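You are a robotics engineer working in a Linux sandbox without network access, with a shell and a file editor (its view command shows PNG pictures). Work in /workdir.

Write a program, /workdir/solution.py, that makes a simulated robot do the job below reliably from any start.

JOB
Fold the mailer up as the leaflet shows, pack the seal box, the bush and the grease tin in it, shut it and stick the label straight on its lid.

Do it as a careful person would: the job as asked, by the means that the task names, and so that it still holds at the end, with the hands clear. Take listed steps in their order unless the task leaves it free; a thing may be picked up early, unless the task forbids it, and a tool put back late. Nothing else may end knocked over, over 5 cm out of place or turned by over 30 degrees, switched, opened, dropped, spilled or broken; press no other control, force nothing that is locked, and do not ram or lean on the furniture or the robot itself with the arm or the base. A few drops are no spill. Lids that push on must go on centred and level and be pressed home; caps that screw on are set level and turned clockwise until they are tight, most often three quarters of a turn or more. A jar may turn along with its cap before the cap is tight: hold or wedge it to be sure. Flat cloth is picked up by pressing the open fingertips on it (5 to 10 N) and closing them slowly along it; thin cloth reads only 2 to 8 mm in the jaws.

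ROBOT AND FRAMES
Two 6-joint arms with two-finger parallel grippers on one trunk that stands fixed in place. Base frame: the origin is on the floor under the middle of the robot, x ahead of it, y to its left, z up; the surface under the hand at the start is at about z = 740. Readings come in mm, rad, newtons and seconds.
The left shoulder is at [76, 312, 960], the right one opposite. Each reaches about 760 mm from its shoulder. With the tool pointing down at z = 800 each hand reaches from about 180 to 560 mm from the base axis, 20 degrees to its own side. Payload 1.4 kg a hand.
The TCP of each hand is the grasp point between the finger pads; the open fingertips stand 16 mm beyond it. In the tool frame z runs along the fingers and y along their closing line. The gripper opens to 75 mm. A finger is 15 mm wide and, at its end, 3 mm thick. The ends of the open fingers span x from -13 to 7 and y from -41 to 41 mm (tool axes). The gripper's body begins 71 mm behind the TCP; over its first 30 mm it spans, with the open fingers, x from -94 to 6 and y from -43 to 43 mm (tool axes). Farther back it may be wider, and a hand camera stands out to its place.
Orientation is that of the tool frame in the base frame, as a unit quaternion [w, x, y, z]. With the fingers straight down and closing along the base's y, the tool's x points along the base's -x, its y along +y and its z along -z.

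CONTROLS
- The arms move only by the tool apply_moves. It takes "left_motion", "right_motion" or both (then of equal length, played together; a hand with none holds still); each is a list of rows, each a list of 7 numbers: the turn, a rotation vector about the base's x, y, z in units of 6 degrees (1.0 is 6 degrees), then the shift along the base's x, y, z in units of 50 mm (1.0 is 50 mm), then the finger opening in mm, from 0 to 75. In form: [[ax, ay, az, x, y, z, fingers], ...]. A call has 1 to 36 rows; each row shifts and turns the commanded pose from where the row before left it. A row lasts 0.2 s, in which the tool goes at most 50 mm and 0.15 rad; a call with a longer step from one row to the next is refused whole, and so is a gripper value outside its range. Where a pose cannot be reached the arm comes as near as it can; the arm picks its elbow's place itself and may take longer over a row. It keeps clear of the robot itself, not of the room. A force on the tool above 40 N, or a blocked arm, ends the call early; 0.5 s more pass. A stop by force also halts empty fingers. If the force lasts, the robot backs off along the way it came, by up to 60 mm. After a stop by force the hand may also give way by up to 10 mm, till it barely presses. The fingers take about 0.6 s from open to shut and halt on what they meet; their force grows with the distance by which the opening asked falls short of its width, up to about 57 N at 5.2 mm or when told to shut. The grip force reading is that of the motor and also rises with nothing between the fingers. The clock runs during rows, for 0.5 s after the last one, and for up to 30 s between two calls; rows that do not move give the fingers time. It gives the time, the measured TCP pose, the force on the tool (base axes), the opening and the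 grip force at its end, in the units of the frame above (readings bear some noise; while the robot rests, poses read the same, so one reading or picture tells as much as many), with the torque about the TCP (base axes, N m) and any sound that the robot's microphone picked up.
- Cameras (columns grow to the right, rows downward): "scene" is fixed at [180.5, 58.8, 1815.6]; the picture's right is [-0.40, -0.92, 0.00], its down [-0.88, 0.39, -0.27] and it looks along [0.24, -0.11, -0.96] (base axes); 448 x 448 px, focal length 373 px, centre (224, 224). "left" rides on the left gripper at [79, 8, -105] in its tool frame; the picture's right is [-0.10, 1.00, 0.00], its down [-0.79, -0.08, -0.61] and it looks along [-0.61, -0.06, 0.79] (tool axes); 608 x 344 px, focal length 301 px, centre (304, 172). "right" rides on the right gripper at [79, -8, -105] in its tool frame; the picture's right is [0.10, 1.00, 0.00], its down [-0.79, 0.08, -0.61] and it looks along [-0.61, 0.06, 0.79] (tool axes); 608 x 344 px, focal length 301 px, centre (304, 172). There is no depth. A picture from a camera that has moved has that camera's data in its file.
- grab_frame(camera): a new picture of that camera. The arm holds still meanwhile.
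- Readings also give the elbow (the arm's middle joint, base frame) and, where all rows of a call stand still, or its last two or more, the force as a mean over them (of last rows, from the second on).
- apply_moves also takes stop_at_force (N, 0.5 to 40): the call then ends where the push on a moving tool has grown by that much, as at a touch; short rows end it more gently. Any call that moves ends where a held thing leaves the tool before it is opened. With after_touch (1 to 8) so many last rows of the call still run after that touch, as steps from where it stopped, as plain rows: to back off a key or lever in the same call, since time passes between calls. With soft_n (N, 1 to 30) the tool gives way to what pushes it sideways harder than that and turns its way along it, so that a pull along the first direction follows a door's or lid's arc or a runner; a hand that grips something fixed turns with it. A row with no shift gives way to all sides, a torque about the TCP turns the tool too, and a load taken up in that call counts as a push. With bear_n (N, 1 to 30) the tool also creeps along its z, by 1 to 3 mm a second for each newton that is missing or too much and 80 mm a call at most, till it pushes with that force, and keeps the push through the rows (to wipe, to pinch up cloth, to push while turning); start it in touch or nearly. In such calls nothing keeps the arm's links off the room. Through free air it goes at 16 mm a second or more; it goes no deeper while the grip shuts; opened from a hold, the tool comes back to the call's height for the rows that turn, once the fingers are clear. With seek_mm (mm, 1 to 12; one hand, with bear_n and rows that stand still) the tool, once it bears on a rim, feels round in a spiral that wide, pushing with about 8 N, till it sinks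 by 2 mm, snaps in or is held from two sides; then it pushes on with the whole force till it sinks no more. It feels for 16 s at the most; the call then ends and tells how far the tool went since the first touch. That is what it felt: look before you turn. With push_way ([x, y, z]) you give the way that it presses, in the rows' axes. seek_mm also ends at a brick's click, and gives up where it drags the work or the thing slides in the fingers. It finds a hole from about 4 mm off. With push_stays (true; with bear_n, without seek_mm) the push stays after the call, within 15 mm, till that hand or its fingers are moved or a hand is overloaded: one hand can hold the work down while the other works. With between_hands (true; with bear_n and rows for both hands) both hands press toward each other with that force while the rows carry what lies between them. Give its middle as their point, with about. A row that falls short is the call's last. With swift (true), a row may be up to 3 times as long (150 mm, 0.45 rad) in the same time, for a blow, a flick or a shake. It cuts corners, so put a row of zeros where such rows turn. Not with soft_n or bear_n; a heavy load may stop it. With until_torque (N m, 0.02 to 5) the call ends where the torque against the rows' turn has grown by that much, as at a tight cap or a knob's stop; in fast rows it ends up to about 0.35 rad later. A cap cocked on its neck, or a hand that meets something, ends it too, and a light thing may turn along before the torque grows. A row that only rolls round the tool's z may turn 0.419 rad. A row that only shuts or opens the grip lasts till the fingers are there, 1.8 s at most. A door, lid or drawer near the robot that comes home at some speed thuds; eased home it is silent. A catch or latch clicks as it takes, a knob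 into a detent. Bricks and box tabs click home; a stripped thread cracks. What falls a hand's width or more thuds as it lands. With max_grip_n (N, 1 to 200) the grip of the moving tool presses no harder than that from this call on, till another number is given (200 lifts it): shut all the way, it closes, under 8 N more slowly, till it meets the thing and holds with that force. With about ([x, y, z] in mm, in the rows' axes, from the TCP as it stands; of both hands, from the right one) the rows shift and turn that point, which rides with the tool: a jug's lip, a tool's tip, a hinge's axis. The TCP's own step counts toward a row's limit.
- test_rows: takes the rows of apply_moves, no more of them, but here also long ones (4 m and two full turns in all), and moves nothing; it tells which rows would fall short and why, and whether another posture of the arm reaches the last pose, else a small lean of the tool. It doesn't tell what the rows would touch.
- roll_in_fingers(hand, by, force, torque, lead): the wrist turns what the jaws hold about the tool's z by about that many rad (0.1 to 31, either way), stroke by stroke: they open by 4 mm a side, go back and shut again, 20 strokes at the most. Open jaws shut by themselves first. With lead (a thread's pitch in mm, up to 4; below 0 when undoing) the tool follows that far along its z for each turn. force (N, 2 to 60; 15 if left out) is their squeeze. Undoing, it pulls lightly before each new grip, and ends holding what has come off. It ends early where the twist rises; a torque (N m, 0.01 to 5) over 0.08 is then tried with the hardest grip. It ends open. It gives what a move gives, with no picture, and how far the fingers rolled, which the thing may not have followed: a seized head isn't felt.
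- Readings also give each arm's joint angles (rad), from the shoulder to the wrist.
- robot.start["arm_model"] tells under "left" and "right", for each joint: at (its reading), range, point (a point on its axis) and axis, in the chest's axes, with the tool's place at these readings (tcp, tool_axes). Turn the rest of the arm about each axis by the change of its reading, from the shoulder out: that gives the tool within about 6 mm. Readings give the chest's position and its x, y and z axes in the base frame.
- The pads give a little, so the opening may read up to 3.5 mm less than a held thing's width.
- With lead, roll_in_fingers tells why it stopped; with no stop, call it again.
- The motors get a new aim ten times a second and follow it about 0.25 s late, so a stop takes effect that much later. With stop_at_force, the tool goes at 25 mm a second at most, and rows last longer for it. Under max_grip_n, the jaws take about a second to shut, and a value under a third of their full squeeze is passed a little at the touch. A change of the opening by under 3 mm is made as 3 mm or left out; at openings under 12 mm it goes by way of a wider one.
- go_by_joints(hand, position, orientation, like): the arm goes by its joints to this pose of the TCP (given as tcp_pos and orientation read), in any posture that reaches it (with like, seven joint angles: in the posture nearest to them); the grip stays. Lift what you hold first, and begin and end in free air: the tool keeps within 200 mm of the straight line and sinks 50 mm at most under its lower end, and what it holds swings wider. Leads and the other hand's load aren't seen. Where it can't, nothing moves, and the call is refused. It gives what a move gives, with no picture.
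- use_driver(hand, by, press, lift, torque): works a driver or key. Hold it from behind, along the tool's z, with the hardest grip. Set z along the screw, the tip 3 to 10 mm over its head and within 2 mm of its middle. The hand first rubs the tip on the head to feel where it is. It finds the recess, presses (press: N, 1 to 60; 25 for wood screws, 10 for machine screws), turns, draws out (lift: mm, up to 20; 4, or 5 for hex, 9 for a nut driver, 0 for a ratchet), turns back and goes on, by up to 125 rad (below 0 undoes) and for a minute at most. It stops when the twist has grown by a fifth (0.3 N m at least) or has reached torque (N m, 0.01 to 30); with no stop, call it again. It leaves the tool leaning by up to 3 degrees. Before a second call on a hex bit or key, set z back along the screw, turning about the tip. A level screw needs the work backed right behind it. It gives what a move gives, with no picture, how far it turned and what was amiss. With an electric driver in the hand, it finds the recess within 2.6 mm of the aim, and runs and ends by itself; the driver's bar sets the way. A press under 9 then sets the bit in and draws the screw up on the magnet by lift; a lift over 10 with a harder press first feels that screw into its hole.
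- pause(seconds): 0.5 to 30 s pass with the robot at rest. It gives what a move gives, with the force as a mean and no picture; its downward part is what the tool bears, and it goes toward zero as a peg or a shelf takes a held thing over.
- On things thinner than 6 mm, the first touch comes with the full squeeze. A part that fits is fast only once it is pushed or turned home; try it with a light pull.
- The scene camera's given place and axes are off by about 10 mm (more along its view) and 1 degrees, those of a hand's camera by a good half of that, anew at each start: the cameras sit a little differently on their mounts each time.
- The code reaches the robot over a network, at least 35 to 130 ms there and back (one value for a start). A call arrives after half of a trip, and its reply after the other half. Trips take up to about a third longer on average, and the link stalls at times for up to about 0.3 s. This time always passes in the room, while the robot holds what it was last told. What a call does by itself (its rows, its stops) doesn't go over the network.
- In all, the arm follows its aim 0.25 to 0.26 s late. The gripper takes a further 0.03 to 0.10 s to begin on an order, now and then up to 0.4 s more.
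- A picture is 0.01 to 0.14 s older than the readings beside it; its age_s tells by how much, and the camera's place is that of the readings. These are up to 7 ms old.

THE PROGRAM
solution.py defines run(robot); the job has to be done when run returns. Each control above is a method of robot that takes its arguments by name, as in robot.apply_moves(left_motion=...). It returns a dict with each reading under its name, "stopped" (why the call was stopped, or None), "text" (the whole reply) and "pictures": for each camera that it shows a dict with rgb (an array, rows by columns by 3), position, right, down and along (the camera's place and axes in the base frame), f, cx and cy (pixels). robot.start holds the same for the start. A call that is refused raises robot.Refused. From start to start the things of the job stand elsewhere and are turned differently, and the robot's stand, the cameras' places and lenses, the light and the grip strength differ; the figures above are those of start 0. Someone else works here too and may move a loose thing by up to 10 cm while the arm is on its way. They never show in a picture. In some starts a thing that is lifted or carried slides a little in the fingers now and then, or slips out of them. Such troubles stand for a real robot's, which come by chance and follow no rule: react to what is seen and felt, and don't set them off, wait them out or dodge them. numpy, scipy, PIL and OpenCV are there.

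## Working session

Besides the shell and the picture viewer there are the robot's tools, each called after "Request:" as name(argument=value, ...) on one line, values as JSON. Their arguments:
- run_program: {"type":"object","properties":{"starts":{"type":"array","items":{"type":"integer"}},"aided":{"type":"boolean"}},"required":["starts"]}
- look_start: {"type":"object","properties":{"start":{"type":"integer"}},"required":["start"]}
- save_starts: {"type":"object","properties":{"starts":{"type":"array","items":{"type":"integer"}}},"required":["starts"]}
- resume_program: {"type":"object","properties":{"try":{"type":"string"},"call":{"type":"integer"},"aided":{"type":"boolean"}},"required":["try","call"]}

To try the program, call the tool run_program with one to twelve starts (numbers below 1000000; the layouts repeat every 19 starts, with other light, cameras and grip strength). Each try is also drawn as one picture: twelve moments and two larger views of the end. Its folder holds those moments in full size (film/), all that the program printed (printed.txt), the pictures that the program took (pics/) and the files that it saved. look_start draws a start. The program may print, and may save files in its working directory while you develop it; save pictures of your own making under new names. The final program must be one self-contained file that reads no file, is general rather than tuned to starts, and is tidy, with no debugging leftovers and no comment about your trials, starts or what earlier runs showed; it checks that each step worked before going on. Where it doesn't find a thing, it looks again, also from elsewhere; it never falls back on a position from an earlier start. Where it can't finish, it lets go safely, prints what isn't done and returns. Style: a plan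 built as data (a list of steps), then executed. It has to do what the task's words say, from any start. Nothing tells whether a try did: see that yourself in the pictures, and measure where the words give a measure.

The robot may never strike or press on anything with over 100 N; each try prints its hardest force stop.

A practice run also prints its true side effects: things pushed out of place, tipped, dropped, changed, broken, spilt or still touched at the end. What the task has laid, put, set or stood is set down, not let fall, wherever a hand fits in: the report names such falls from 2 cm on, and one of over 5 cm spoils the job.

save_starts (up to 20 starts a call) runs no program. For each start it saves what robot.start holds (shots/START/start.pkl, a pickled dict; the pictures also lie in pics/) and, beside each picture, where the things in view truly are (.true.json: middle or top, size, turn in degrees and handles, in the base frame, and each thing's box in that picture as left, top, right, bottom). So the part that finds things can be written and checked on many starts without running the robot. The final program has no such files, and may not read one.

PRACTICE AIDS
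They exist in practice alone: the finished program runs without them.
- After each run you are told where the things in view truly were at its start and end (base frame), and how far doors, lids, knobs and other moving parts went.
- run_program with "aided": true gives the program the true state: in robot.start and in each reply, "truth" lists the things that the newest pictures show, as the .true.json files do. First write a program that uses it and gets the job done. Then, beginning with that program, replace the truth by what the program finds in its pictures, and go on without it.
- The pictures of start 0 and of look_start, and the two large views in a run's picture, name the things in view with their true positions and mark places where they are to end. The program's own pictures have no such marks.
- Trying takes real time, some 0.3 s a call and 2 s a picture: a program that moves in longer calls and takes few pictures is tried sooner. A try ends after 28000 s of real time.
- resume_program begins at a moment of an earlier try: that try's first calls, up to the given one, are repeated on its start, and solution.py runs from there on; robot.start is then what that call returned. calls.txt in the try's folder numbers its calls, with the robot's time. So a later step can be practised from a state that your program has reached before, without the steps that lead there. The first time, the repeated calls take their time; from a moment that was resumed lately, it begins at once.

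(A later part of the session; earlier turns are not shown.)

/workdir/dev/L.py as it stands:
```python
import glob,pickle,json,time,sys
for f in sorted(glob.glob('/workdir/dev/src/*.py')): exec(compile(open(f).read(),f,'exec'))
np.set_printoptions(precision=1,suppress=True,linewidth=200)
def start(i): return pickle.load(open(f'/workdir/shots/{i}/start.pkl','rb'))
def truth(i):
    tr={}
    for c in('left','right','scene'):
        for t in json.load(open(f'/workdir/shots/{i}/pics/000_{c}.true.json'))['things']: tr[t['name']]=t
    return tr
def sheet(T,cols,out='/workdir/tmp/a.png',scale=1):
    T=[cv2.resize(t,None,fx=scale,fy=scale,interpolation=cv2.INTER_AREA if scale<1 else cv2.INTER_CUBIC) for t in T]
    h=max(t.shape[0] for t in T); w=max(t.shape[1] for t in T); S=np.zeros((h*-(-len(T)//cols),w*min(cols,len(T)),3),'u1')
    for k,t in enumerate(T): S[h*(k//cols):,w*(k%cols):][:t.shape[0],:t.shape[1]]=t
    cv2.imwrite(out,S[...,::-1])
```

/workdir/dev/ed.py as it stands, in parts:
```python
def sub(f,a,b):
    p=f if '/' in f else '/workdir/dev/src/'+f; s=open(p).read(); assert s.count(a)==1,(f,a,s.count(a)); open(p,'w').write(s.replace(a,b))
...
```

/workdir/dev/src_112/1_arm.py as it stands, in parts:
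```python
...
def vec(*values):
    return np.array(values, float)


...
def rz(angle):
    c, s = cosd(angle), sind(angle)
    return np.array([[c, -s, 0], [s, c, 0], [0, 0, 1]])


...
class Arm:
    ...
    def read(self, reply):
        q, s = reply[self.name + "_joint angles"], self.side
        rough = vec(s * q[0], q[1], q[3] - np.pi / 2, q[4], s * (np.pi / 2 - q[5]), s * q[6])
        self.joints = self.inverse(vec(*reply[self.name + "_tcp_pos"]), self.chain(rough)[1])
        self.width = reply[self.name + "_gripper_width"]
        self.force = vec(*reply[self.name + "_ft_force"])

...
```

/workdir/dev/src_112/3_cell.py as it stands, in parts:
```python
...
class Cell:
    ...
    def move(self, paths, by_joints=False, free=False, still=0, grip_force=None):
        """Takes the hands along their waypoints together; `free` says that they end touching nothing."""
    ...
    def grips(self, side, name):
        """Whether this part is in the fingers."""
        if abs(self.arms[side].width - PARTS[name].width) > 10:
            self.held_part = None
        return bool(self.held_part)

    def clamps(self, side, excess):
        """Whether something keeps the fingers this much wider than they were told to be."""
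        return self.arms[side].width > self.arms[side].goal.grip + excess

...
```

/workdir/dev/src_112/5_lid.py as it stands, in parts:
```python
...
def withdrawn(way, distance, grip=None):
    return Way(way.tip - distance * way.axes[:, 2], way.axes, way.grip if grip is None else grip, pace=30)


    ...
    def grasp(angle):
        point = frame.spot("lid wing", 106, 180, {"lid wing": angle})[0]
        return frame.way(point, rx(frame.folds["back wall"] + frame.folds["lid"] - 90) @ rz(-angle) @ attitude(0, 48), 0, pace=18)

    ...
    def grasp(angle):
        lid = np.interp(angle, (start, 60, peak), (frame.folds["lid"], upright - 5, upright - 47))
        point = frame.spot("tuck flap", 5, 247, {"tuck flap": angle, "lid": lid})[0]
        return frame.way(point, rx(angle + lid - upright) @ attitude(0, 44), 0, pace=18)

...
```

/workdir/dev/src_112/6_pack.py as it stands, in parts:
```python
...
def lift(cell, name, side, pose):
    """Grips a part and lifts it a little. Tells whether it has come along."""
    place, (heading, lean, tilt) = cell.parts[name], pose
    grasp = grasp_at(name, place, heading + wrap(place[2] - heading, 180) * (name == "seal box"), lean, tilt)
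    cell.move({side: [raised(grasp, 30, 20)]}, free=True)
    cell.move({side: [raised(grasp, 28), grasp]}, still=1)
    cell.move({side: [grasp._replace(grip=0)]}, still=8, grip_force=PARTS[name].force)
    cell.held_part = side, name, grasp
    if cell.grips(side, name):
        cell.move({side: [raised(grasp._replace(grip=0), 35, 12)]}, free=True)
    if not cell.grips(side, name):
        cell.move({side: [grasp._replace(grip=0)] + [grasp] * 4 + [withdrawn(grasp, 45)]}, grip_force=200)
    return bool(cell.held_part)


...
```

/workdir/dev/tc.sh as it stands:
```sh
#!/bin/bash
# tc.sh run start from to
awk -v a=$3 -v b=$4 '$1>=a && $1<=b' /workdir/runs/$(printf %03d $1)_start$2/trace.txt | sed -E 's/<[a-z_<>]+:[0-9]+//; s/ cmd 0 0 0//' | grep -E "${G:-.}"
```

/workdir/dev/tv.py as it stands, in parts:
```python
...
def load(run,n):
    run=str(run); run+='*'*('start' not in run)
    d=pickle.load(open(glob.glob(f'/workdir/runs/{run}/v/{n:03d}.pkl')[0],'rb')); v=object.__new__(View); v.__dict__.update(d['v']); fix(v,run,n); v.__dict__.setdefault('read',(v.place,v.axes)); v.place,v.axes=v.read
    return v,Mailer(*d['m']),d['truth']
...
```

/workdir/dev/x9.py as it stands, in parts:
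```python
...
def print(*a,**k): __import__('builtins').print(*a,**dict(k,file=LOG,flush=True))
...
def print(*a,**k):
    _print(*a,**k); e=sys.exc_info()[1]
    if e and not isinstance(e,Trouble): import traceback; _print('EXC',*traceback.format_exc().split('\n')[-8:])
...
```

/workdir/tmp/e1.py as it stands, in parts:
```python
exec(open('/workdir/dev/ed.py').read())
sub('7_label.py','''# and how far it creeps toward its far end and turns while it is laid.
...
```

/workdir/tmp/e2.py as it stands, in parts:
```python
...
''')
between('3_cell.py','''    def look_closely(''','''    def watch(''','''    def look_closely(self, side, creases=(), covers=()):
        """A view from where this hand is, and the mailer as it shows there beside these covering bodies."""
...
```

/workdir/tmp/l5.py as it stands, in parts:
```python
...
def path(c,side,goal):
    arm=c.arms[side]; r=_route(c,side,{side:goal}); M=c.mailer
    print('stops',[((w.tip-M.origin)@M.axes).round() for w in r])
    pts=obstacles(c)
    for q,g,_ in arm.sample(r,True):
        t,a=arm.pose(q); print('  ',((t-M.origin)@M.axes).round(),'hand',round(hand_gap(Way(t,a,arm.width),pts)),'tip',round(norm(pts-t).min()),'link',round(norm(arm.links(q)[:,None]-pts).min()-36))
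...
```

```bash
cd /workdir; python3 - <<'E'
exec(open('dev/ed.py').read())
sub('6_pack.py','''    if not cell.grips(side, name):
        cell.move({side: [grasp._replace(grip=0)] + [grasp] * 4 + [withdrawn(grasp, 45)]}, grip_force=200)
''','''    if not cell.grips(side, name):
        putting_back = [grasp._replace(grip=0)] + [grasp] * 4
        cell.move({side: putting_back * cell.clamps(side, 4) + [withdrawn(grasp, 45)]}, grip_force=200)
''')
sub('3_cell.py','''        return self.arms[side].width > self.arms[side].goal.grip + excess''','''        return bool(self.arms[side].width > self.arms[side].goal.grip + excess)''')
E
cat dev/src/7_label.py; python3 dev/lb.py 112; cat dev/lb.py
```

```text
# ---------------------------------------------------------------- the label

LABEL_GOAL, LID_HEIGHT = vec(20, 0, 0), 60
# How far from its middle the label is pinched, by what angle and depth it then hangs down,
# and how far it creeps and turns while it is laid.
LABEL_PINCH, LABEL_DROOP, LABEL_SAG, LABEL_CREEP, LABEL_TWIST = 32, 8, 5, vec(-2.5, 2.5, 0), -1.3


def label_way(place, grasp, height, grip=0, pace=12):
    """The pose that pinches the near end of a label at this place and height; `grasp` is turn, flip and pitch."""
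    turn, flip, pitch = grasp
    axes = rz(turn) @ attitude(90 - 90 * flip, 0, pitch * flip)
    return Side(Mailer(place), RIGHT).way((0, -LABEL_PINCH, height), axes, grip, pace=pace)


def label_goal(mailer):
    return vec(*(mailer.origin + mailer.axes @ LABEL_GOAL)[:2], mailer.place[2])


def flattest(cell, place, height, turn, flip, points=np.zeros((0, 3))):
    """The flattest grasp of a label at this place that the arm has room for, the more after failures, after its merit."""
    options = []
    for pitch in range(79, 54, -3):
        way = label_way(place, (turn, flip, pitch), height, 26)
        ways = way, withdrawn(way, 22), raised(withdrawn(way, 22), 45)
        lack = max(0, 10 + 3 * len(cell.failures) - min(*map(cell.arms[RIGHT].room, ways), hand_gap(way, points) + 3))
        options.append((pitch - 5 * lack, (turn, flip, pitch)))
        if not lack:
            break
    return max(options)


def label_grasp(cell):
    """The grasp that suits both the feeder and the lid best."""
    feeder, options = feeder_points(cell.label, -19), []
    for turn, flip in product(np.arange(-52.5, 53, 7.5), (1, -1)):
        merit, grasp = flattest(cell, cell.label, FEEDER_HEIGHT, turn, flip, feeder)
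        if merit > 20:
            on_lid = max(flattest(cell, goal, LID_HEIGHT, turn, flip)[0] - cost
                         for goal, cost in (((440, -40, -95), 0), ((470, -60, -75), 10)))
            options.append((min(merit + 8, on_lid) + 0.1 * on_lid - 0.15 * abs(turn), grasp))
    if not options:
        raise Trouble("the label is out of reach")
    return max(options)[1]


def look_at_label(cell):
    """Finds the label's place on the feeder anew, from as steeply above as the arm allows."""
    middle = vec(*cell.label[:2], TABLE + FEEDER_HEIGHT)
    hovers = [Way(middle + axes @ (22, 0, -85), axes, 75)
              for lean in (-10, 0, 15, 30) for heading in (180, 140) for axes in [attitude(heading, lean)]]
    for hover in [way for way in hovers if cell.arms[RIGHT].room(way) > 10][:3]:
        cell.travel({RIGHT: hover}, still=1)
        view = cell.view(RIGHT)
        place = spot_label([view])
        if place is not None:
            off, share = fit_label(view, vec(*place[:2], middle[2]), rz(place[2]))
            if share > 0.6:
                return place + off
    raise Trouble("the label is not on its feeder")


def take_label(cell):
    """Pinches the end of the label that stands out over the feeder, and peels it off. Returns the grasp."""
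    cell.park(LEFT)
    cell.label = look_at_label(cell)
    grasp = label_grasp(cell)
    pinch = label_way(cell.label, grasp, FEEDER_HEIGHT, 26)
    cell.travel({RIGHT: raised(withdrawn(pinch, 22), 45)}, still=1)
    cell.move({RIGHT: [withdrawn(pinch, 24)]}, free=True)
    cell.move({RIGHT: [withdrawn(pinch, 22), pinch]}, still=1)
    cell.move({RIGHT: [pinch._replace(grip=0)]}, still=5, grip_force=20)
    lifted = raised(pinch._replace(tip=pinch.tip + 10 * pinch.axes[:, 2] * (1, 1, 0), grip=0), 35, 6)
    cell.move({RIGHT: [lifted, raised(lifted, 25, 10)]})
    return grasp


def label_presser(frame, u, v, force):
    """The left hand's pose that presses on the label at this point from its middle."""
    return frame.way((-LABEL_GOAL[0] - u, v, LID_HEIGHT + 2), attitude(0, 30), 22, force=-UP * force)


def overlook_lid(cell):
    """Takes the left hand to where its camera sees the whole lid between the open fingers, as steeply as it can."""
    ways = [cell.side(LEFT).way((-LABEL_GOAL[0], 0, LID_HEIGHT + 20) + axes @ (80, 0, -105), axes, 75)
            for lean in (3, 12, 22) for head in (0, -20, 20, 40) for axes in [attitude(head, lean)]]
    cell.travel({LEFT: max(ways, key=lambda way: min(cell.room(LEFT, way), cell.arms_gap({LEFT: way}) - 12, 16))}, still=1)


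def sight_label(cell, goal, grasp):
    """The place to aim at for the held label to come down on its goal, as the left hand's camera sees both."""
    turn, flip, pitch = grasp
    axes = rz(goal[2] + turn) @ rx(pitch - 90) @ rz(-turn) @ rx(-LABEL_DROOP)
    middle = cell.arms[RIGHT].pose()[0] + LABEL_PINCH * axes[:, 1] - LABEL_SAG * UP
    view, mailer = cell.look_closely(LEFT, covers=[middle + block((-42, 42), (-52, 52), (0,)) @ axes.T])
    off, share = fit_label(view, middle, axes)
    if share < 0.22:
        cell.held_label = None
        raise Trouble("the label is not in the fingers")
    skew = wrap(np.degrees(np.arctan2(axes[1, 0], axes[0, 0])) - goal[2])
    return label_goal(mailer) - off - mailer.axes @ LABEL_CREEP - (0, 0, skew + LABEL_TWIST)


def lay_label(cell, grasp, sight=sight_label):
    """Lays the held label on the lid, far end first, and draws the finger out while the other hand holds it down."""
    frame, goal = cell.side(LEFT), label_goal(cell.mailer)
    length = LABEL_SIZE[0] / 2 + LABEL_PINCH
    touch = length * sind(90 - grasp[2] + LABEL_DROOP)

    def lowered(height):
        way = label_way(goal, grasp, LID_HEIGHT + height, pace=5)
        shortening = length - np.sqrt(length ** 2 - min(height, touch) ** 2)
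        return way._replace(tip=way.tip + shortening * unit(way.axes[:, 2] * (1, 1, 0)))

    cell.travel({RIGHT: lowered(touch + 45)._replace(pace=30)}, still=1)
    cell.move({RIGHT: [lowered(touch + 18)]}, free=True)
    overlook_lid(cell)
    goal = sight(cell, goal, grasp)
    cell.move({RIGHT: [lowered(touch + 16)]}, free=True, still=1)
    cell.move({RIGHT: [lowered(height) for height in (touch + 14, touch, touch * 0.7, touch * 0.4, 5)]})
    cell.move({LEFT: landing(label_presser(frame, 0, 22, 7), 35)})
    held, cell.held_label = cell.arms[RIGHT].goal, None
    loose = held._replace(tip=held.tip - 8 * grasp[1] * held.axes[:, 1], grip=16)
    clear = withdrawn(loose, 22)._replace(pace=4)
    cell.move({RIGHT: [loose] * 3 + [clear, raised(clear, 45)]}, grip_force=200)
    let_go(cell, LEFT)


def smooth_label(cell):
    """Presses the label on all over, from its middle outward; last and hardest at the front, which seats the lid."""
    frame = cell.side(LEFT)
    cell.park(RIGHT)
    cell.travel({LEFT: raised(label_presser(frame, 0, 0, 7), 50)}, still=1)
    for v, force in (0, 7), (27, 7), (-27, 10):
        cell.move({LEFT: [way for u in (0, -25, 25) for press in [label_presser(frame, u, v, force)]
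                          for way in landing(press, 16)[::2] + [press, press, raised(press, 0), raised(press, 16)]]})
    let_go(cell, LEFT)


def bring_label(cell):
    cell.held_label = cell.held_label or take_label(cell)
    merit, grasp = flattest(cell, label_goal(cell.mailer), LID_HEIGHT, *cell.held_label[:2])
    if merit < 20:
        raise Trouble("the lid is out of the label's reach")
    lay_label(cell, grasp)
    cell.park(RIGHT, LEFT)


def sketch_label(cell):
    """What is rehearsed of bringing the label: the arm's bulk at the feeder, and the poses at the lid."""
    grasp = label_grasp(cell)
    pinch = label_way(cell.label, grasp, FEEDER_HEIGHT, 26)
    cell.bulk = np.concatenate([cell.arms[RIGHT].body(withdrawn(pinch, distance)) for distance in (0, 24)])
    lay_label(cell, (*grasp[:2], 64), lambda cell, goal, grasp: goal)


def labelled(cell, most_shift, most_turn):
    """Whether the label is seen lying on the lid, no further off its goal than this."""
    cell.park(RIGHT)
    overlook_lid(cell)
    view, mailer = cell.look_closely(LEFT)
    off, share = fit_label(view, vec(*label_goal(mailer)[:2], TABLE + LID_HEIGHT), mailer.axes)
    return share > 0.5 and norm(off[:2]) < most_shift and abs(off[2]) < most_turn
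112_start100 [18.2  5.6 -1. ] 2.2 3 91.5
112_start101 [21.2 -3.5 -1. ] 0.1 3 91.5
112_start108 [20.5  0.7 -1. ] 0.1 3 91.5
112_start111 [18.3 -2.9 -1. ] -0.5 3 91.5
112_start112 [24.9 -5.7 -1. ] 0.8 3 91.5
112_start94 [23.7  3.2  0. ] 0.1 2 90.9
112_start95 [15.9  7.3 -1. ] 0.9 3 91.5
112_start96 [22.  -0.6 -1. ] 3.5 3 91.5
112_start97 [12.6  0.7 -1. ] 3.9 3 91.5
112_start98 [19.5 -0.5 -1. ] 1.2 3 91.5
112_start99 [21.1  1.8 -1. ] 0.8 3 91.5
"""lb.py run.. : the label's true place on the lid"""
import sys,os; R=sys.argv[1:]; sys.argv=['x']
exec(open('/workdir/dev/tv.py').read())
for d in [d for r in R for d in sorted(glob.glob(f'/workdir/runs/{r}_*'))]:
    T={}
    for f in sorted(glob.glob(d+'/v/*.pkl'),key=lambda f:int(os.path.basename(f)[:-4]))[-60:]: T.update(pickle.load(open(f,'rb'))['truth'])
    if 'label' in T and 'mailer lid' in T and T['label']['centre'][2]<805:
        a,b=vec(*T['mailer right wall top']['centre']),vec(*T['mailer left wall top']['centre']); yaw=np.degrees(np.arctan2(*(a-b)[1::-1]))
        print(os.path.basename(d),((T['label']['centre']-(a+b)/2)@rz(yaw)).round(1),round(T['label']['yaw']-yaw,1),T['label'].get('tilt'),T['mailer lid']['now'])
```

```bash
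cd /workdir; for s in 95 97 100 112 98; do echo "# $s"; grep -E 'label fit|lid fit' runs/112_start$s/log.txt | cut -c1-170; done; ls tmp/*.py | tr '\n' ' '; cat dev/tv.py
```

```text
# 95
   728 label fit [ 0.  -0.6  2.8] 0.94
   737 lid fit [5.9 4.6 1.2] [-0.2 -0.2  1.5] [106. 176.]
   737 label fit [ 1.3 -6.6 -0.5] 0.72
   754 lid fit [1.3 3.  0.1] [-0.1 -0.1  1.7] [303. 381.]
   754 label fit [ 4.7  5.5 -0.4] 1.0
   775 lid fit [1.6 3.1 0.1] [-0.1 -0.1  1.5] [310. 392.]
   775 label fit [ 4.6  5.5 -0.5] 1.0
# 97
   676 label fit [ 1.1 -0.1  1.6] 0.98
   685 lid fit [-2.9 -1.3 -0.3] [0.1 0.1 3.9] [265. 334.]
   685 label fit [ -2.9 -12.4  -0.1] 0.72
   701 lid fit [ 1.2  2.4 -0.5] [-0.  -0.1  0.4] [355. 448.]
   701 label fit [-1.   6.8  3.5] 1.0
   721 lid fit [ 2.5  1.8 -0.4] [-0.1 -0.1 -0.1] [319. 418.]
   721 label fit [-1.3  7.8  2.9] 1.0
# 100
   711 label fit [-0.8  0.2  1.7] 0.98
   720 lid fit [5.  5.1 1.6] [-0.2 -0.2  1.5] [103. 172.]
   720 label fit [ 6.2 -1.7 -0.4] 0.72
   737 lid fit [-3.6 -0.7  0.4] [0.1 0.  0.2] [351. 447.]
   737 label fit [4.  5.4 0.8] 1.0
   758 lid fit [-3.2 -0.5  0.3] [0.1 0.  0.6] [335. 431.]
   758 label fit [4.2 5.1 0.8] 1.0
# 112
   712 label fit [1.5 1.3 2.7] 0.98
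   722 lid fit [ 3.8 -2.9 -0.2] [-0.2  0.1  2.4] [ 97. 151.]
   722 label fit [ 9.   1.8 -3. ] 0.17
   737 lid fit [ 3.2 -1.8 -0.3] [-0.1  0.1  2.8] [283. 339.]
   737 label fit [9.3 1.6 0.2] 0.05
   741 label fit [1.3 1.1 2.9] 0.98
   751 lid fit [ 3.  -3.7 -0. ] [-0.1  0.1  2.5] [103. 161.]
   751 label fit [ 7.8  1.7 -4.1] 0.14
   766 lid fit [ 3.4 -6.3 -0.4] [-0.1  0.3  3. ] [310. 366.]
   766 label fit [10.1  1.6  0.5] 0.09
   770 label fit [1.5 1.  2.8] 0.98
   780 lid fit [ 3.3 -4.4 -0.1] [-0.1  0.2  2.6] [101. 174.]
   780 label fit [2.6 1.6 2.3] 0.8
   796 lid fit [ 3.8 -3.3 -0.3] [-0.2  0.1  2.4] [262. 346.]
   796 label fit [-5.5 -0.8  0.6] 1.0
   816 lid fit [ 3.1  0.6 -0.3] [-0.1 -0.   2.4] [265. 341.]
   816 label fit [-5.1 -3.1  0.4] 1.0
# 98
   821 label fit [-1.6  0.4  0.3] 1.0
   830 lid fit [ 1.6  0.6 -0. ] [-0.1 -0.   2.6] [207. 311.]
   830 label fit [-1.   1.7  1.1] 0.72
   846 lid fit [3.3 3.1 0.1] [-0.1 -0.1  0.9] [361. 436.]
   846 label fit [-1.1  1.2  0.2] 1.0
   866 lid fit [ 3.   2.  -0.1] [-0.1 -0.1  0.9] [377. 460.]
   866 label fit [-1.   1.4  0.4] 1.0
tmp/b2.py tmp/c1.py tmp/c2.py tmp/c3.py tmp/c4.py tmp/c5.py tmp/e.py tmp/e1.py tmp/e2.py tmp/e3.py tmp/e4.py tmp/e5.py tmp/g1.py tmp/l1.py tmp/l10.py tmp/l2.py tmp/l3.py tmp/l4.py tmp/l5.py tmp/l6.py tmp/l7.py tmp/l8.py tmp/l9.py tmp/lat.py tmp/p1.py tmp/p10.py tmp/p2.py tmp/p9.py tmp/q.py tmp/q1.py tmp/q2.py tmp/q3.py tmp/q4.py tmp/room.py tmp/s60.py tmp/sl.py tmp/t.py tmp/w1.py tmp/w2.py tmp/w3.py tmp/w4.py tmp/wb.py tmp/wb2.py tmp/z1.py tmp/z2.py tmp/z3.py """tv.py run n1,n2 [ranges] : offline tracker test on recorded views; draws model edges"""
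exec(open('/workdir/dev/L.py').read())
def fix(v,run,n):
    if v.rgb is None: v.rgb=cv2.imread(glob.glob(f'/workdir/runs/{run}/v/{n:03d}_*.png')[0])[...,::-1].copy(); v.hidden=np.unpackbits(v.hidden).reshape(v.rgb.shape[:2])>0
def load(run,n):
    run=str(run); run+='*'*('start' not in run)
    d=pickle.load(open(glob.glob(f'/workdir/runs/{run}/v/{n:03d}.pkl')[0],'rb')); v=object.__new__(View); v.__dict__.update(d['v']); fix(v,run,n); v.__dict__.setdefault('read',(v.place,v.axes)); v.place,v.axes=v.read
    return v,Mailer(*d['m']),d['truth']
def draw(m,v,k=2):
    im=cv2.resize(v.rgb,None,fx=k,fy=k,interpolation=cv2.INTER_CUBIC); n,f,p,a=m.edges(v); found,drop=find_edges(*v.blueness,p,a,2)
    for q,d in zip(p,drop):
        if np.isfinite(d): cv2.circle(im,tuple(int(x) for x in (q+.5)*k),1,(0,255,0) if d>.55 else (255,0,0),-1)
    return im[::-1,::-1].copy()
def short(n): return ''.join(w[0] for w in n.split())
def report(m,T):
    t=T.get('mailer'); return (m.place-(*t['centre'][:2],t['yaw']) if t else m.place),{short(k):(round(a),round(T.get('mailer '+k,{}).get('now',-99))) for k,a in m.folds.items() if abs(a)>3 or abs(T.get('mailer '+k,{}).get('now',0))>3}
if __name__=='__main__' and len(sys.argv)>2:
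    L=[load(sys.argv[1],int(n)) for n in sys.argv[2].split(',')]; V=[l[0] for l in L]; T={}
    for l in L: T.update(l[2])
    t=time.time(); m,sh=track(L[0][1],V,eval(sys.argv[3]) if len(sys.argv)>3 else {},(30,30,10)); print(*report(m,T),round(sh,2),round(time.time()-t,1),[(v.place-v.read[0],turn_of(v.axes@v.read[1].T)) for v in V]); sheet([draw(m,v) for v in V],1)
```

```bash
cd /workdir; cat dev/src/2_things.py | sed -n '/def spot_label/,/^class Table/p'; sed -n '/^class View/,/^def /p' dev/src/2_see.py; cat tmp/l10.py
```

```text
def spot_label(views):
    """Where the views best show a white label on a dark feeder amid bare wood: x, y and turn; None if nowhere."""
    def masks(view):
        bare = wood(view)
        red, _, blue = np.median(view.rgb[bare], 0) if bare.any() else (0, 0, 255)
        return (view.rgb.min(2) > min(1.35 * blue, 240),
                (view.rgb[..., 0] < 0.7 * red) & ~bare & (view.blueness[1] != 1), bare)

    plans = np.array([[from_above(view, mask, FEEDER_HEIGHT)[::4, ::4].copy() for mask in masks(view)] for view in views])
    shares, found = np.nansum(plans, 0) / (np.isfinite(plans).sum(0) + 0.2), []
    for turn in range(-145, -34, 5):
        u, v = np.moveaxis((np.indices((81, 81)).T - 40) * 4 @ rz(turn)[:2, :2], 2, 0)
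        label = (abs(u) < 35) & (abs(v) < 45)
        zones = label, (abs(u) < 55) & (abs(v - 38) < 55) & ~label, abs(np.hypot(u, v - 30) - 115) < 10
        merit = np.prod([cv2.filter2D(share, -1, zone / zone.sum()) for share, zone in zip(shares, zones)], 0)
        _, best, _, spot = cv2.minMaxLoc(merit)
        found.append((best, *(MAP_CORNER + 4 * vec(*spot)), turn))
    merit, *place = max(found)
    return vec(*place) if merit > 0.1 else None


def fit_label(view, middle, axes):
    """By how much (x, y, turn) the label is seen off this pose, and the share of its outline that bears it out."""
    unprinted = cv2.morphologyEx(view.rgb, cv2.MORPH_CLOSE, disc(7)) + 8.0
    white, tint = np.where(view.hidden, np.nan, unprinted.min(2)), np.log(unprinted[..., 0] / unprinted[..., 2])
    half = vec(*LABEL_SIZE[::-1], 0) / 2
    normals = np.repeat([(1, 0, 0), (0, 1, 0), (-1, 0, 0), (0, -1, 0)], 16, 0)
    tangents = np.cross(UP, normals)
    rim = (normals + tangents * np.tile(np.linspace(-0.85, 0.85, 16), 4)[:, None]) * half
    within = view.project(middle + 0.6 * rim @ axes.T)
    neutral = abs(tint - np.nanmedian(np.r_[sample(tint, within), 0]).clip(-0.25, 0.25)) < 0.15
    paper = white > np.where(neutral, 0.5, 0.75) * np.nanpercentile(np.r_[sample(white, within), 100], 80)
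    x = np.zeros(3)

    def project(points, x):
        return view.project(middle + (*x[:2], 0) + points @ (rz(x[2]) @ axes).T)

    for reach in (24, 12, 6, 3):
        pixels, across = outward(lambda points: project(points, x), rim, tangents, normals)
        found, drop = find_edges(white, paper, pixels, across, reach)
        good = np.nan_to_num(drop) > 0.2
        x = least_squares(lambda x: np.r_[((project(rim, x) - found) * across).sum(1)[good], x * 0.05],
                          x, loss="cauchy", f_scale=reach / 4).x
    return x, good.mean()


def feeder_points(label, front):
    """Points that fill the feeder under a label at this place, from this far along the label on."""
    points = block(np.arange(-58, 59, 3), np.arange(front, 95, 3), np.arange(FEEDER_HEIGHT, 40, -5))
    return points @ rz(label[2]).T + (*label[:2], TABLE)


class Table:
class View:
    """A picture, its camera's pose, and what the hands hide in it."""

    def __init__(self, picture, place, axes, hands):
        self.rgb, self.place, self.axes, self.read = picture["rgb"], place, axes, (place, axes)
        self.focal, self.centre = picture["f"], vec(picture["cx"], picture["cy"]) - 0.5
        self.hidden = self.covered(hands)

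    def covered(self, bodies):
        """Where these convex bodies show in the picture, with a margin."""
        mask = np.zeros(self.rgb.shape[:2], np.uint8)
        for corners in bodies:
            between = filled(corners, 5)
            ahead = between[(between - self.place) @ self.axes[:, 2] > 15]
            if len(ahead) > 2:
                cv2.fillConvexPoly(mask, cv2.convexHull(self.project(ahead).astype(np.int32)), 1)
        return cv2.dilate(mask, np.ones((13, 13), np.uint8)) > 0

    def project(self, points, place=None, axes=None):
        local = (points - (self.place if place is None else place)) @ (self.axes if axes is None else axes)
        return local[..., :2] / np.maximum(local[..., 2:], 1) * self.focal + self.centre

    def rays(self, pixels):
        return unit(np.c_[(pixels - self.centre) / self.focal, np.ones(len(pixels))] @ self.axes.T)

    def on_plane(self, pixels, height):
        rays = self.rays(np.asarray(pixels, float).reshape(-1, 2))
        return self.place + rays * ((height - self.place[2]) / np.minimum(rays[:, 2:], -1e-3))

    @cached_property
    def blueness(self):
        """How much blue exceeds red, and where the picture has the card's colour (nan if hidden)."""
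        red, green, blue = np.moveaxis(self.rgb.astype(np.float32), 2, 0)
        excess = blue - red
        card = (excess > 0.2 * (blue + red) + 4) & (green - red > 0.2 * excess)
        return np.where(self.hidden, np.nan, excess), np.where(self.hidden, np.nan, card)

    @cached_property
    def votes(self):
        """1 where the picture has the card's colour, -1 where it has another, 0 where it is hidden."""
        return np.nan_to_num(2 * self.blueness[1] - 1).astype(np.int8)


# ---------------------------------------------------------------- the mailer

CARD, PIXELS_PER_POINT = 2.6, 25
Panel = namedtuple("Panel", "parent hinge out corners")


def mailer_panels():
import sys,os; sys.argv=['x']
exec(open('/workdir/dev/tv.py').read())
old={}; exec(open('/workdir/dev/src_104/2_things.py').read(),dict(globals()),old); fit_old=old['fit_label']
def fit_new(view, middle, axes):
    blank = cv2.morphologyEx(view.rgb, cv2.MORPH_CLOSE, disc(7)).astype(np.float32) + 8
    white, tint = np.where(view.hidden, np.nan, blank.min(2)), np.log(blank[..., 0] / blank[..., 2])
    half = vec(*LABEL_SIZE[::-1], 0) / 2
    normals = np.repeat([(1, 0, 0), (0, 1, 0), (-1, 0, 0), (0, -1, 0)], 16, 0)
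    tangents = np.cross(UP, normals)
    rim = (normals + tangents * np.tile(np.linspace(-0.85, 0.85, 16), 4)[:, None]) * half
    within = view.project(middle + 0.6 * rim @ axes.T)
    paper = np.nanpercentile(np.r_[sample(white, within), 100], 80)
    shaded = abs(tint - np.nanmedian(np.r_[sample(tint, within), 0]).clip(-0.25, 0.25)) < 0.15
    inside = white > np.where(shaded, LOW, 0.75) * paper
    x = np.zeros(3)
    def project(points, x):
        return view.project(middle + (*x[:2], 0) + points @ (rz(x[2]) @ axes).T)
    for reach in (24, 12, 6, 3):
        pixels, across = outward(lambda points: project(points, x), rim, tangents, normals)
        found, drop = find_edges(white, inside, pixels, across, reach)
        good = np.nan_to_num(drop) > 0.2
        x = least_squares(lambda x: np.r_[((project(rim, x) - found) * across).sum(1)[good], x * 0.05], x, loss="cauchy", f_scale=reach / 4).x
    global IM; IM=view.rgb.copy(); IM[inside]=IM[inside]//2+(0,120,0)
    for p,g in zip(project(rim,x),good): cv2.circle(IM,tuple(int(a) for a in p),1,(255,255*int(g),0),-1)
    c=view.project(middle).astype(int).clip(90,(518,254)); IM=IM[c[1]-90:c[1]+90,c[0]-90:c[0]+90][::-1,::-1]
    return x, good.mean(), np.nanmean(sample(inside.astype('f4'),project(.6*rim,x)))
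LOW=.5; ims=[]
for d in sorted(glob.glob('/workdir/runs/10[45]_*')+glob.glob('/workdir/runs/094_*')):
    run=os.path.basename(d); L=open(d+'/trace.txt').read().split('\n'); o=[]
    for tag,pat in (('feeder','travel.*<look_at_label'),('held','travel.*<(lay_label|overlook_lid).* L at'),('lid','travel.*<labelled.* L at')):
        ns=[int(l.split()[0])+1 for l in L if re.search(pat,l)]
        if not ns: continue
        v,m,T=load(run,ns[0]); t=T.get('label')
        if not t: continue
        off=np.array(re.search(r'^off \[(.*)\]',open(d.replace('105','104')+'/log.txt').read(),re.M)[1].split(),float)
        mid=vec(*t['centre'])+(*off[:2],0); ax=rz(t['yaw']+off[2])@rx(-t['tilt']*(tag=='held'))
        if tag=='feeder':
            p=spot_label([v])
            if p is None: continue
            mid,ax=vec(*p[:2],815),rz(p[2])
        a=fit_old(v,mid,ax); b=fit_new(v,mid,ax); o.append(f'{tag} {a[1]:.2f}>{b[1]:.2f} in {b[2]:.2f} d{(b[0]-a[0]).round(1)}')
        if tag=='held': ims.append(IM)
    if o: print(run,*o)
sheet(ims,7)
```

```bash
cd /workdir; dev/tc.sh 112 97 682 690 | cut -c1-150; sed -n '/^class Spy/,/^def say/p' dev/harness.py | head -70; grep -n "def save\|def resume\|def go_on\|pickle.dump" -A3 dev/harness.py | cut -c1-260 | head -50
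```

```text
682 travel:11 R at 27 -13 161 err -1 0 4 F 0 0 -1 w 0 g 51
683 lay_label:12 R at 27 -13 132 err -1 0 1 F 1 0 -1 w 0 g 51
684 travel:11 L at -66 72 149 err 1 -1 2 F 0 1 1 w 74 g 0
686 lay_label:15 R at 20 -13 125 err -1 -1 -3 F -1 1 1 w 0 g 51
687 lay_label:16 R at 14 -30 72 err 0 2 7 F 1 1 -2 w 0 g 51
688 lay_label:17 L at 18 25 68 err -2 3 6 cmd 0 0 -7 F 1 1 -13 w 22 g 0
689 lay_label:21 R at 11 -43 129 err 1 1 0 F 2 -1 1 w 16 g 0
689 lay_label:21 l at 18 24 66 err -2 2 4 cmd 0 0 -7 F 1 0 -10 w 22 g 0
690 let_go:1 L at 20 22 122 err 0 0 0 F 1 0 0 w 22 g 0
class Spy:
    def __init__(s,robot,n=0): s.robot=robot; s.n=n; s.start=robot.start; s.Refused=robot.Refused; s.truth={}; s.last=robot.start
    def recent(s): return {k:t for k,t in s.truth.items() if s.n-t['n']<3}
    def __getattr__(s,k):
        def f(**kw):
            r=getattr(s.robot,k)(**kw); s.n+=1
            s.fresh={t['name']:dict(t,n=s.n) for t in r.get('truth') or []}; s.truth.update(s.fresh)
            if k!='grab_frame': s.last=r
            ex=[l for l in r.get('text','').split('\n') if l and not l.startswith(('left_','right_','t:','chest','left joints allow','right joints allow','stops so far'))]
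            if ex and k!='grab_frame': say('  !!',s.n,str(ex)[:230])
            return r
        return f
_view,_scene=Cell.view,Cell.scene_view
def keep(cell,v,tag):
    if os.path.exists('.link'):
        os.makedirs('v',exist_ok=True); n=cell.robot.n
        pickle.dump(dict(v=dict(v.__dict__,rgb=None,hidden=np.packbits(v.hidden)),tag=tag,m=(cell.mailer.place,cell.mailer.folds),truth=cell.robot.fresh),open(f'v/{n:03d}.pkl','wb')); cv2.imwrite(f'v/{n:03d}_{tag}.png',v.rgb[...,::-1])
    return v
Cell.view=lambda c,s:keep(c,_view(c,s),NAME[s]); Cell.scene_view=lambda c:keep(c,_scene(c),'scene')
def freeze(o):
    if isinstance(o,Way): return ('Way',tuple(o))
    if type(o).__name__ in('Arm','Mailer','Table','View','Needs'): return ('obj',type(o).__name__,freeze(o.__dict__))
    if isinstance(o,dict): return {k:freeze(v) for k,v in o.items()}
    if isinstance(o,(list,tuple)): return ('seq',[freeze(v) for v in o])
    return o
def thaw(o):
    if isinstance(o,tuple):
        if o[0]=='Way': return Way(*o[1])
        if o[0]=='seq': return [thaw(v) for v in o[1]]
        x=object.__new__(globals()[o[1]]); x.__dict__.update(thaw(o[2])); return x
    return {k:thaw(v) for k,v in o.items()} if isinstance(o,dict) else o
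def save(cell,tag=''):
    os.makedirs('st',exist_ok=True); pickle.dump(freeze({k:v for k,v in cell.__dict__.items() if k not in('robot','views')}),open(f'st/{cell.robot.n}.pkl','wb')); cell.__dict__.pop('dev',0)
    say(f'== call {cell.robot.n} t={cell.robot.last["t"]:.0f}',tag)
def resume(robot,run,n,st='*'):
    import glob
    c=object.__new__(Cell); c.__dict__.update(thaw(pickle.load(open(glob.glob(f'/workdir/runs/{run:03d}_start{st}/st/{n}.pkl')[0],'rb')))); c.robot=Spy(robot,n); c.views=[]; c.__dict__.setdefault('failures',[]); c.__dict__.setdefault('gains',dict(left=1.,right=1.,scene=1.))
    if DRY: robot.adopt(c)
    return c
def now(cell,*names):
    T=cell.robot.fresh; return {short(k[7:]):round(t['now']) for k,t in T.items() if 'now' in t and (k[7:] in names if names else abs(t['now'])>1.5)}
def show(cell,side,tag=''):
    a=cell.arms[side]; M=cell.mailer.axes.T; t,R=a.pose()
    say('  ',cell.robot.n,tag,a.name[0],'at',(M@(a.goal.tip-cell.mailer.origin)).round().astype(int),'err',M@(t-a.goal.tip),'F',M@a.force,'cmd',M@a.goal.load[:3],'w',round(a.width),now(cell))
def compare(cell):
    m=cell.robot.truth.get('mailer')
    if m: say('  ',cell.robot.n,'pose',cell.mailer.place,'-truth',cell.mailer.place-(*m['centre'][:2],m['yaw']),{short(k):(round(a),round(cell.robot.recent().get('mailer '+k,{}).get('now',-99))) for k,a in cell.mailer.folds.items() if abs(a)>3 or abs(cell.robot.recent().get('mailer '+k,{}).get('now',0))>3})

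_look=Cell.look
def sync(cell):
    if DRY: return
    cell.scene_view(); T=cell.robot.recent(); m=T['mailer']; p=vec(*m['centre'][:2],m['yaw'])
    if not hasattr(cell,'off'): cell.off=cell.mailer.place-p
    cell.mailer=Mailer(p+cell.off,{k:T.get('mailer '+k,{}).get('now',a) for k,a in cell.mailer.folds.items()})
    say('  ',cell.robot.n,'at',p,{short(k):round(a) for k,a in cell.mailer.folds.items() if abs(a)>1.5})
def truth_look(cell,ranges=None,span=None):
    cell.home()
    if DRY: cell.mailer=cell.mailer.changed(folds={k:(a+b)/2 for k,(a,b) in (ranges or {}).items()}); return cell.mailer.folds
    for s in NAME: cell.view(s)
    sync(cell); return cell.mailer.folds
def stepwise(cell,side,ways,n,tag=''):
    for k in range(0,len(ways),n): _move(cell,{side:ways[k:k+n]}); show(cell,side,tag)
_move=_plain=Cell.move
TRACE=[0]; SNAP=[0]
def traced(cell,paths,*a,**k):
    if DRY and os.environ.get('FAST'): return _plain(cell,paths,*a,**k)
    if DRY: return _move(cell,paths,*a,**k)
    if TRACE[0] and len(paths)==1 and len(list(paths.values())[0])>8:
        (s,w),=paths.items(); return stepwise(cell,s,w,TRACE[0])
    _move(cell,paths,*a,**k)
24:        pickle.dump(dict(v=dict(v.__dict__,rgb=None,hidden=np.packbits(v.hidden)),tag=tag,m=(cell.mailer.place,cell.mailer.folds),truth=cell.robot.fresh),open(f'v/{n:03d}.pkl','wb')); cv2.imwrite(f'v/{n:03d}_{tag}.png',v.rgb[...,::-1])
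25-    return v
26-Cell.view=lambda c,s:keep(c,_view(c,s),NAME[s]); Cell.scene_view=lambda c:keep(c,_scene(c),'scene')
27-def freeze(o):
--
39:def save(cell,tag=''):
40:    os.makedirs('st',exist_ok=True); pickle.dump(freeze({k:v for k,v in cell.__dict__.items() if k not in('robot','views')}),open(f'st/{cell.robot.n}.pkl','wb')); cell.__dict__.pop('dev',0)
41-    say(f'== call {cell.robot.n} t={cell.robot.last["t"]:.0f}',tag)
42:def resume(robot,run,n,st='*'):
43-    import glob
44-    c=object.__new__(Cell); c.__dict__.update(thaw(pickle.load(open(glob.glob(f'/workdir/runs/{run:03d}_start{st}/st/{n}.pkl')[0],'rb')))); c.robot=Spy(robot,n); c.views=[]; c.__dict__.setdefault('failures',[]); c.__dict__.setdefault('gains',dict(left=1.,ri
45-    if DRY: robot.adopt(c)
--
146:def go_on(robot,run,n,st,title,upto=None):
147-    c=resume(robot,run,n,st); CELL[0]=c; T=[s.title for s in PLAN]; k=T.index(title); plan=PLAN[:T.index(upto)+1] if upto else PLAN
148-    _re(c,PLAN); c.parts={a:b for a,b in c.parts.items()}
149-    try: carry_out(c,plan[k:])
```

```bash
cd /workdir; cat > tmp/m1.py <<'E'
import sys,os; sys.argv=['x']
exec(open('/workdir/dev/tv.py').read())
def lidframe(T):
    a,b=vec(*T['mailer right wall top']['centre']),vec(*T['mailer left wall top']['centre']); return (a+b)/2,np.degrees(np.arctan2(*(a-b)[1::-1]))
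def truth_upto(d,n):
    T={}
    for f in [f for f in sorted(glob.glob(d+'/v/*.pkl'),key=lambda f:int(os.path.basename(f)[:-4])) if int(os.path.basename(f)[:-4])<=n][-30:]: T.update(pickle.load(open(f,'rb'))['truth'])
    return T
def cases():
  for d in sorted(glob.glob('/workdir/runs/10[478]_*')+glob.glob('/workdir/runs/112_*')):
    run=os.path.basename(d); L=open(d+'/trace.txt').read().split('\n')
    ks=[k for k,l in enumerate(L) if re.search('travel.*<(lay_label|overlook_lid).* L at',l) and 'lay_label' in L[k+1] and 'lay_label' in L[k+2]]
    if not ks: continue
    k=ks[-1]; n=int(L[k].split()[0])+1; at=lambda l:vec(*re.search(r' at \[? *(\S+) +(\S+) +([-\d]+)',l).groups())
    T0,T1=truth_upto(d,n),truth_upto(d,9999)
    rel=lambda T:np.r_[(T['label']['centre']-lidframe(T)[0])@rz(lidframe(T)[1]),T['label']['yaw']-lidframe(T)[1]]
    yield run,n,at(L[k-1]),at(L[k+1]),at(L[k+2]),rel(T0),rel(T1),T0
if __name__=='__main__':
  for run,n,a,b,c,r0,r1,T0 in cases():
    print(run[:3],run[9:],n,'tip',a,'held',r0.round(),T0['label'].get('tilt'),'d1',b-a,'d2',c-b,'final',r1[[0,1,3]].round(),'res',(r1[:2]-r0[:2]-(c-a)[:2]).round())
E
sed -n 1p runs/112_start97/trace.txt | cut -c1-150; python3 tmp/m1.py
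```

```text
1 travel:11<park:1 R at 383 -48 189 err 3 2 -1 cmd 0 0 0 F 1 0 1 w 0 g 39
104 23 689 tip [ 22. -23. 117.] held [24. 12. 39. -3.] 28 d1 [-1. -6. -4.] d2 [ -4. -10. -45.] final [20. -1. -2.] res [1. 3.]
104 28 706 tip [ 24. -17. 125.] held [21. 12. 44. -3.] 36 d1 [ 3. -4. -4.] d2 [ -2. -12. -50.] final [24.  0. -2.] res [2. 4.]
104 30 710 tip [ 21. -16. 124.] held [60. 13. 39. -6.] 36 d1 [-7. -6. -3.] d2 [ -1. -13. -49.] final [51.  1. -3.] res [-0.  7.]
104 34 754 tip [ 19. -26. 106.] held [16.  7. 31. -1.] 23 d1 [ 9. -5. -4.] d2 [ -3.  -3. -33.] final [23.  2. -2.] res [2. 3.]
104 35 686 tip [ 14. -27. 109.] held [17.  2. 34.  5.] 25 d1 [-2.  2. -1.] d2 [  4.  -4. -40.] final [19.  1. -2.] res [0. 1.]
104 36 839 tip [ 16. -29. 107.] held [ 8. 14. 29.  3.] 22 d1 [ 12. -11.  -3.] d2 [  2.  -4. -36.] final [22. -0.  2.] res [1. 0.]
104 39 723 tip [ 27. -19. 124.] held [27. 11. 42. -4.] 36 d1 [-21.  -3.  -1.] d2 [ -5. -14. -51.] final [ 4. -2. -2.] res [3. 4.]
104 46 861 tip [ 26. -13. 133.] held [ 28.  -9.  51. -11.] 42 d1 [-3. 19. -5.] d2 [ -5. -17. -55.] final [19. -2.  2.] res [-0.  5.]
104 48 684 tip [ 15. -27. 110.] held [13.  5. 36.  4.] 24 d1 [ 4. -2. -2.] d2 [  3.  -5. -39.] final [21. -1. -1.] res [1. 1.]
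104 51 931 tip [ 22. -27. 102.] held [23.  2. 28. -0.] 20 d1 [ 1.  2. -1.] d2 [ -3.  -3. -33.] final [23.  2. -0.] res [2. 1.]
104 52 713 tip [ 19. -24. 113.] held [17.  3. 35.  4.] 28 d1 [-1.  2. -1.] d2 [  2.  -8. -44.] final [23.  0. -2.] res [5. 3.]
107 57 711 tip [ 24. -18. 122.] held [19. 10. 43. -3.] 33 d1 [-4.  3. -7.] d2 [ -7. -10. -46.] final [10.  5.  2.] res [3. 2.]
107 59 859 tip [ 24. -21. 122.] held [21. 10. 42. -4.] 33 d1 [-3.  0. -6.] d2 [ -3. -12. -46.] final [19.  4. -1.] res [4. 6.]
107 62 807 tip [ 23. -19. 122.] held [22. 12. 40. -3.] 33 d1 [-3. -4. -5.] d2 [ -5. -10. -46.] final [17.  4. -2.] res [3. 5.]
107 63 739 tip [ 16. -27. 109.] held [17.  3. 33.  5.] 25 d1 [-3.  2. -1.] d2 [  3.  -5. -40.] final [17.  1. -2.] res [-0.  1.]
107 64 1051 tip [ 24. -20. 122.] held [19.  8. 40. -4.] 33 d1 [ 0.  1. -7.] d2 [ -2. -11. -44.] final [20.  4. -1.] res [3. 6.]
107 65 782 tip [ 26. -15. 125.] held [ 25.  -5.  44. -10.] 39 d1 [-8. 20.  1.] d2 [ -4. -16. -55.] final [14.  5. -2.] res [2. 6.]
107 68 686 tip [ 19. -11. 132.] held [20. 17. 44.  1.] 42 d1 [-5. -8. -6.] d2 [ -4. -15. -51.] final [16. -2. -1.] res [4. 5.]
107 69 782 tip [ 24. -25. 115.] held [ 13. -17.  37.   0.] 28 d1 [ 8. 20. -3.] d2 [ -3.  -7. -41.] final [23.  1. -2.] res [5. 5.]
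107 70 859 tip [ 24. -22. 116.] held [18.  8. 38. -2.] 31 d1 [-1.  0. -1.] d2 [ -4.  -9. -45.] final [16.  3. -1.] res [4. 5.]
107 75 766 tip [ 23. -25. 110.] held [18.  8. 33. -1.] 25 d1 [ 1. -2. -2.] d2 [ -2.  -8. -40.] final [21.  3. -1.] res [4. 5.]
107 77 690 tip [ 22. -26. 111.] held [24.  8. 33. -3.] 24 d1 [ 0. -4. -5.] d2 [ -4.  -7. -36.] final [23.  1. -2.] res [3. 4.]
112 100 720 tip [ 24. -24. 113.] held [23. 11. 35. -3.] 28 d1 [-4.  0. -2.] d2 [ -2.  -9. -42.] final [18.  6.  2.] res [1. 4.]
112 101 795 tip [ 16. -25. 113.] held [15.  5. 36.  6.] 27 d1 [-1. -3. -3.] d2 [  3.  -8. -42.] final [21. -3.  0.] res [4. 3.]
112 108 757 tip [ 19. -27. 103.] held [10.  5. 32.  0.] 19 d1 [10. -3. -5.] d2 [ -1.  -3. -30.] final [20.  1.  0.] res [1. 2.]
112 111 774 tip [ 14. -26. 113.] held [17.  3. 35.  5.] 28 d1 [ 0. -1. -1.] d2 [  3.  -6. -43.] final [18. -3. -0.] res [-1.  1.]
112 112 780 tip [ 14. -25. 115.] held [13.  5. 41.  4.] 27 d1 [ 7. -4. -3.] d2 [  6.  -7. -46.] final [25. -6.  1.] res [-1.  1.]
112 94 759 tip [ 22. -22. 114.] held [16.  7. 36. -1.] 27 d1 [ 9. -2. -4.] d2 [ -4.  -7. -42.] final [24.  3.  0.] res [3. 5.]
112 95 737 tip [ 24. -18. 122.] held [22.  9. 43. -3.] 33 d1 [-4.  3. -5.] d2 [ -4. -10. -48.] final [16.  7.  1.] res [2. 6.]
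112 96 704 tip [ 25. -23. 119.] held [25.  9. 38. -3.] 30 d1 [ 2. -3. -5.] d2 [ -5.  -9. -43.] final [22. -1.  4.] res [-0.  2.]
112 97 685 tip [ 27. -13. 132.] held [23. 12. 49. -5.] 41 d1 [-7.  0. -7.] d2 [ -6. -17. -53.] final [13.  1.  4.] res [3. 5.]
112 98 830 tip [ 25. -19. 122.] held [14.  9. 43. -2.] 33 d1 [ 6. -1. -6.] d2 [ -3. -11. -44.] final [20. -1.  1.] res [3. 2.]
112 99 678 tip [ 20. -22. 116.] held [23. 12. 37. -2.] 28 d1 [-2. -3. -7.] d2 [ -1. -10. -41.] final [21.  2.  1.] res [1. 3.]
```

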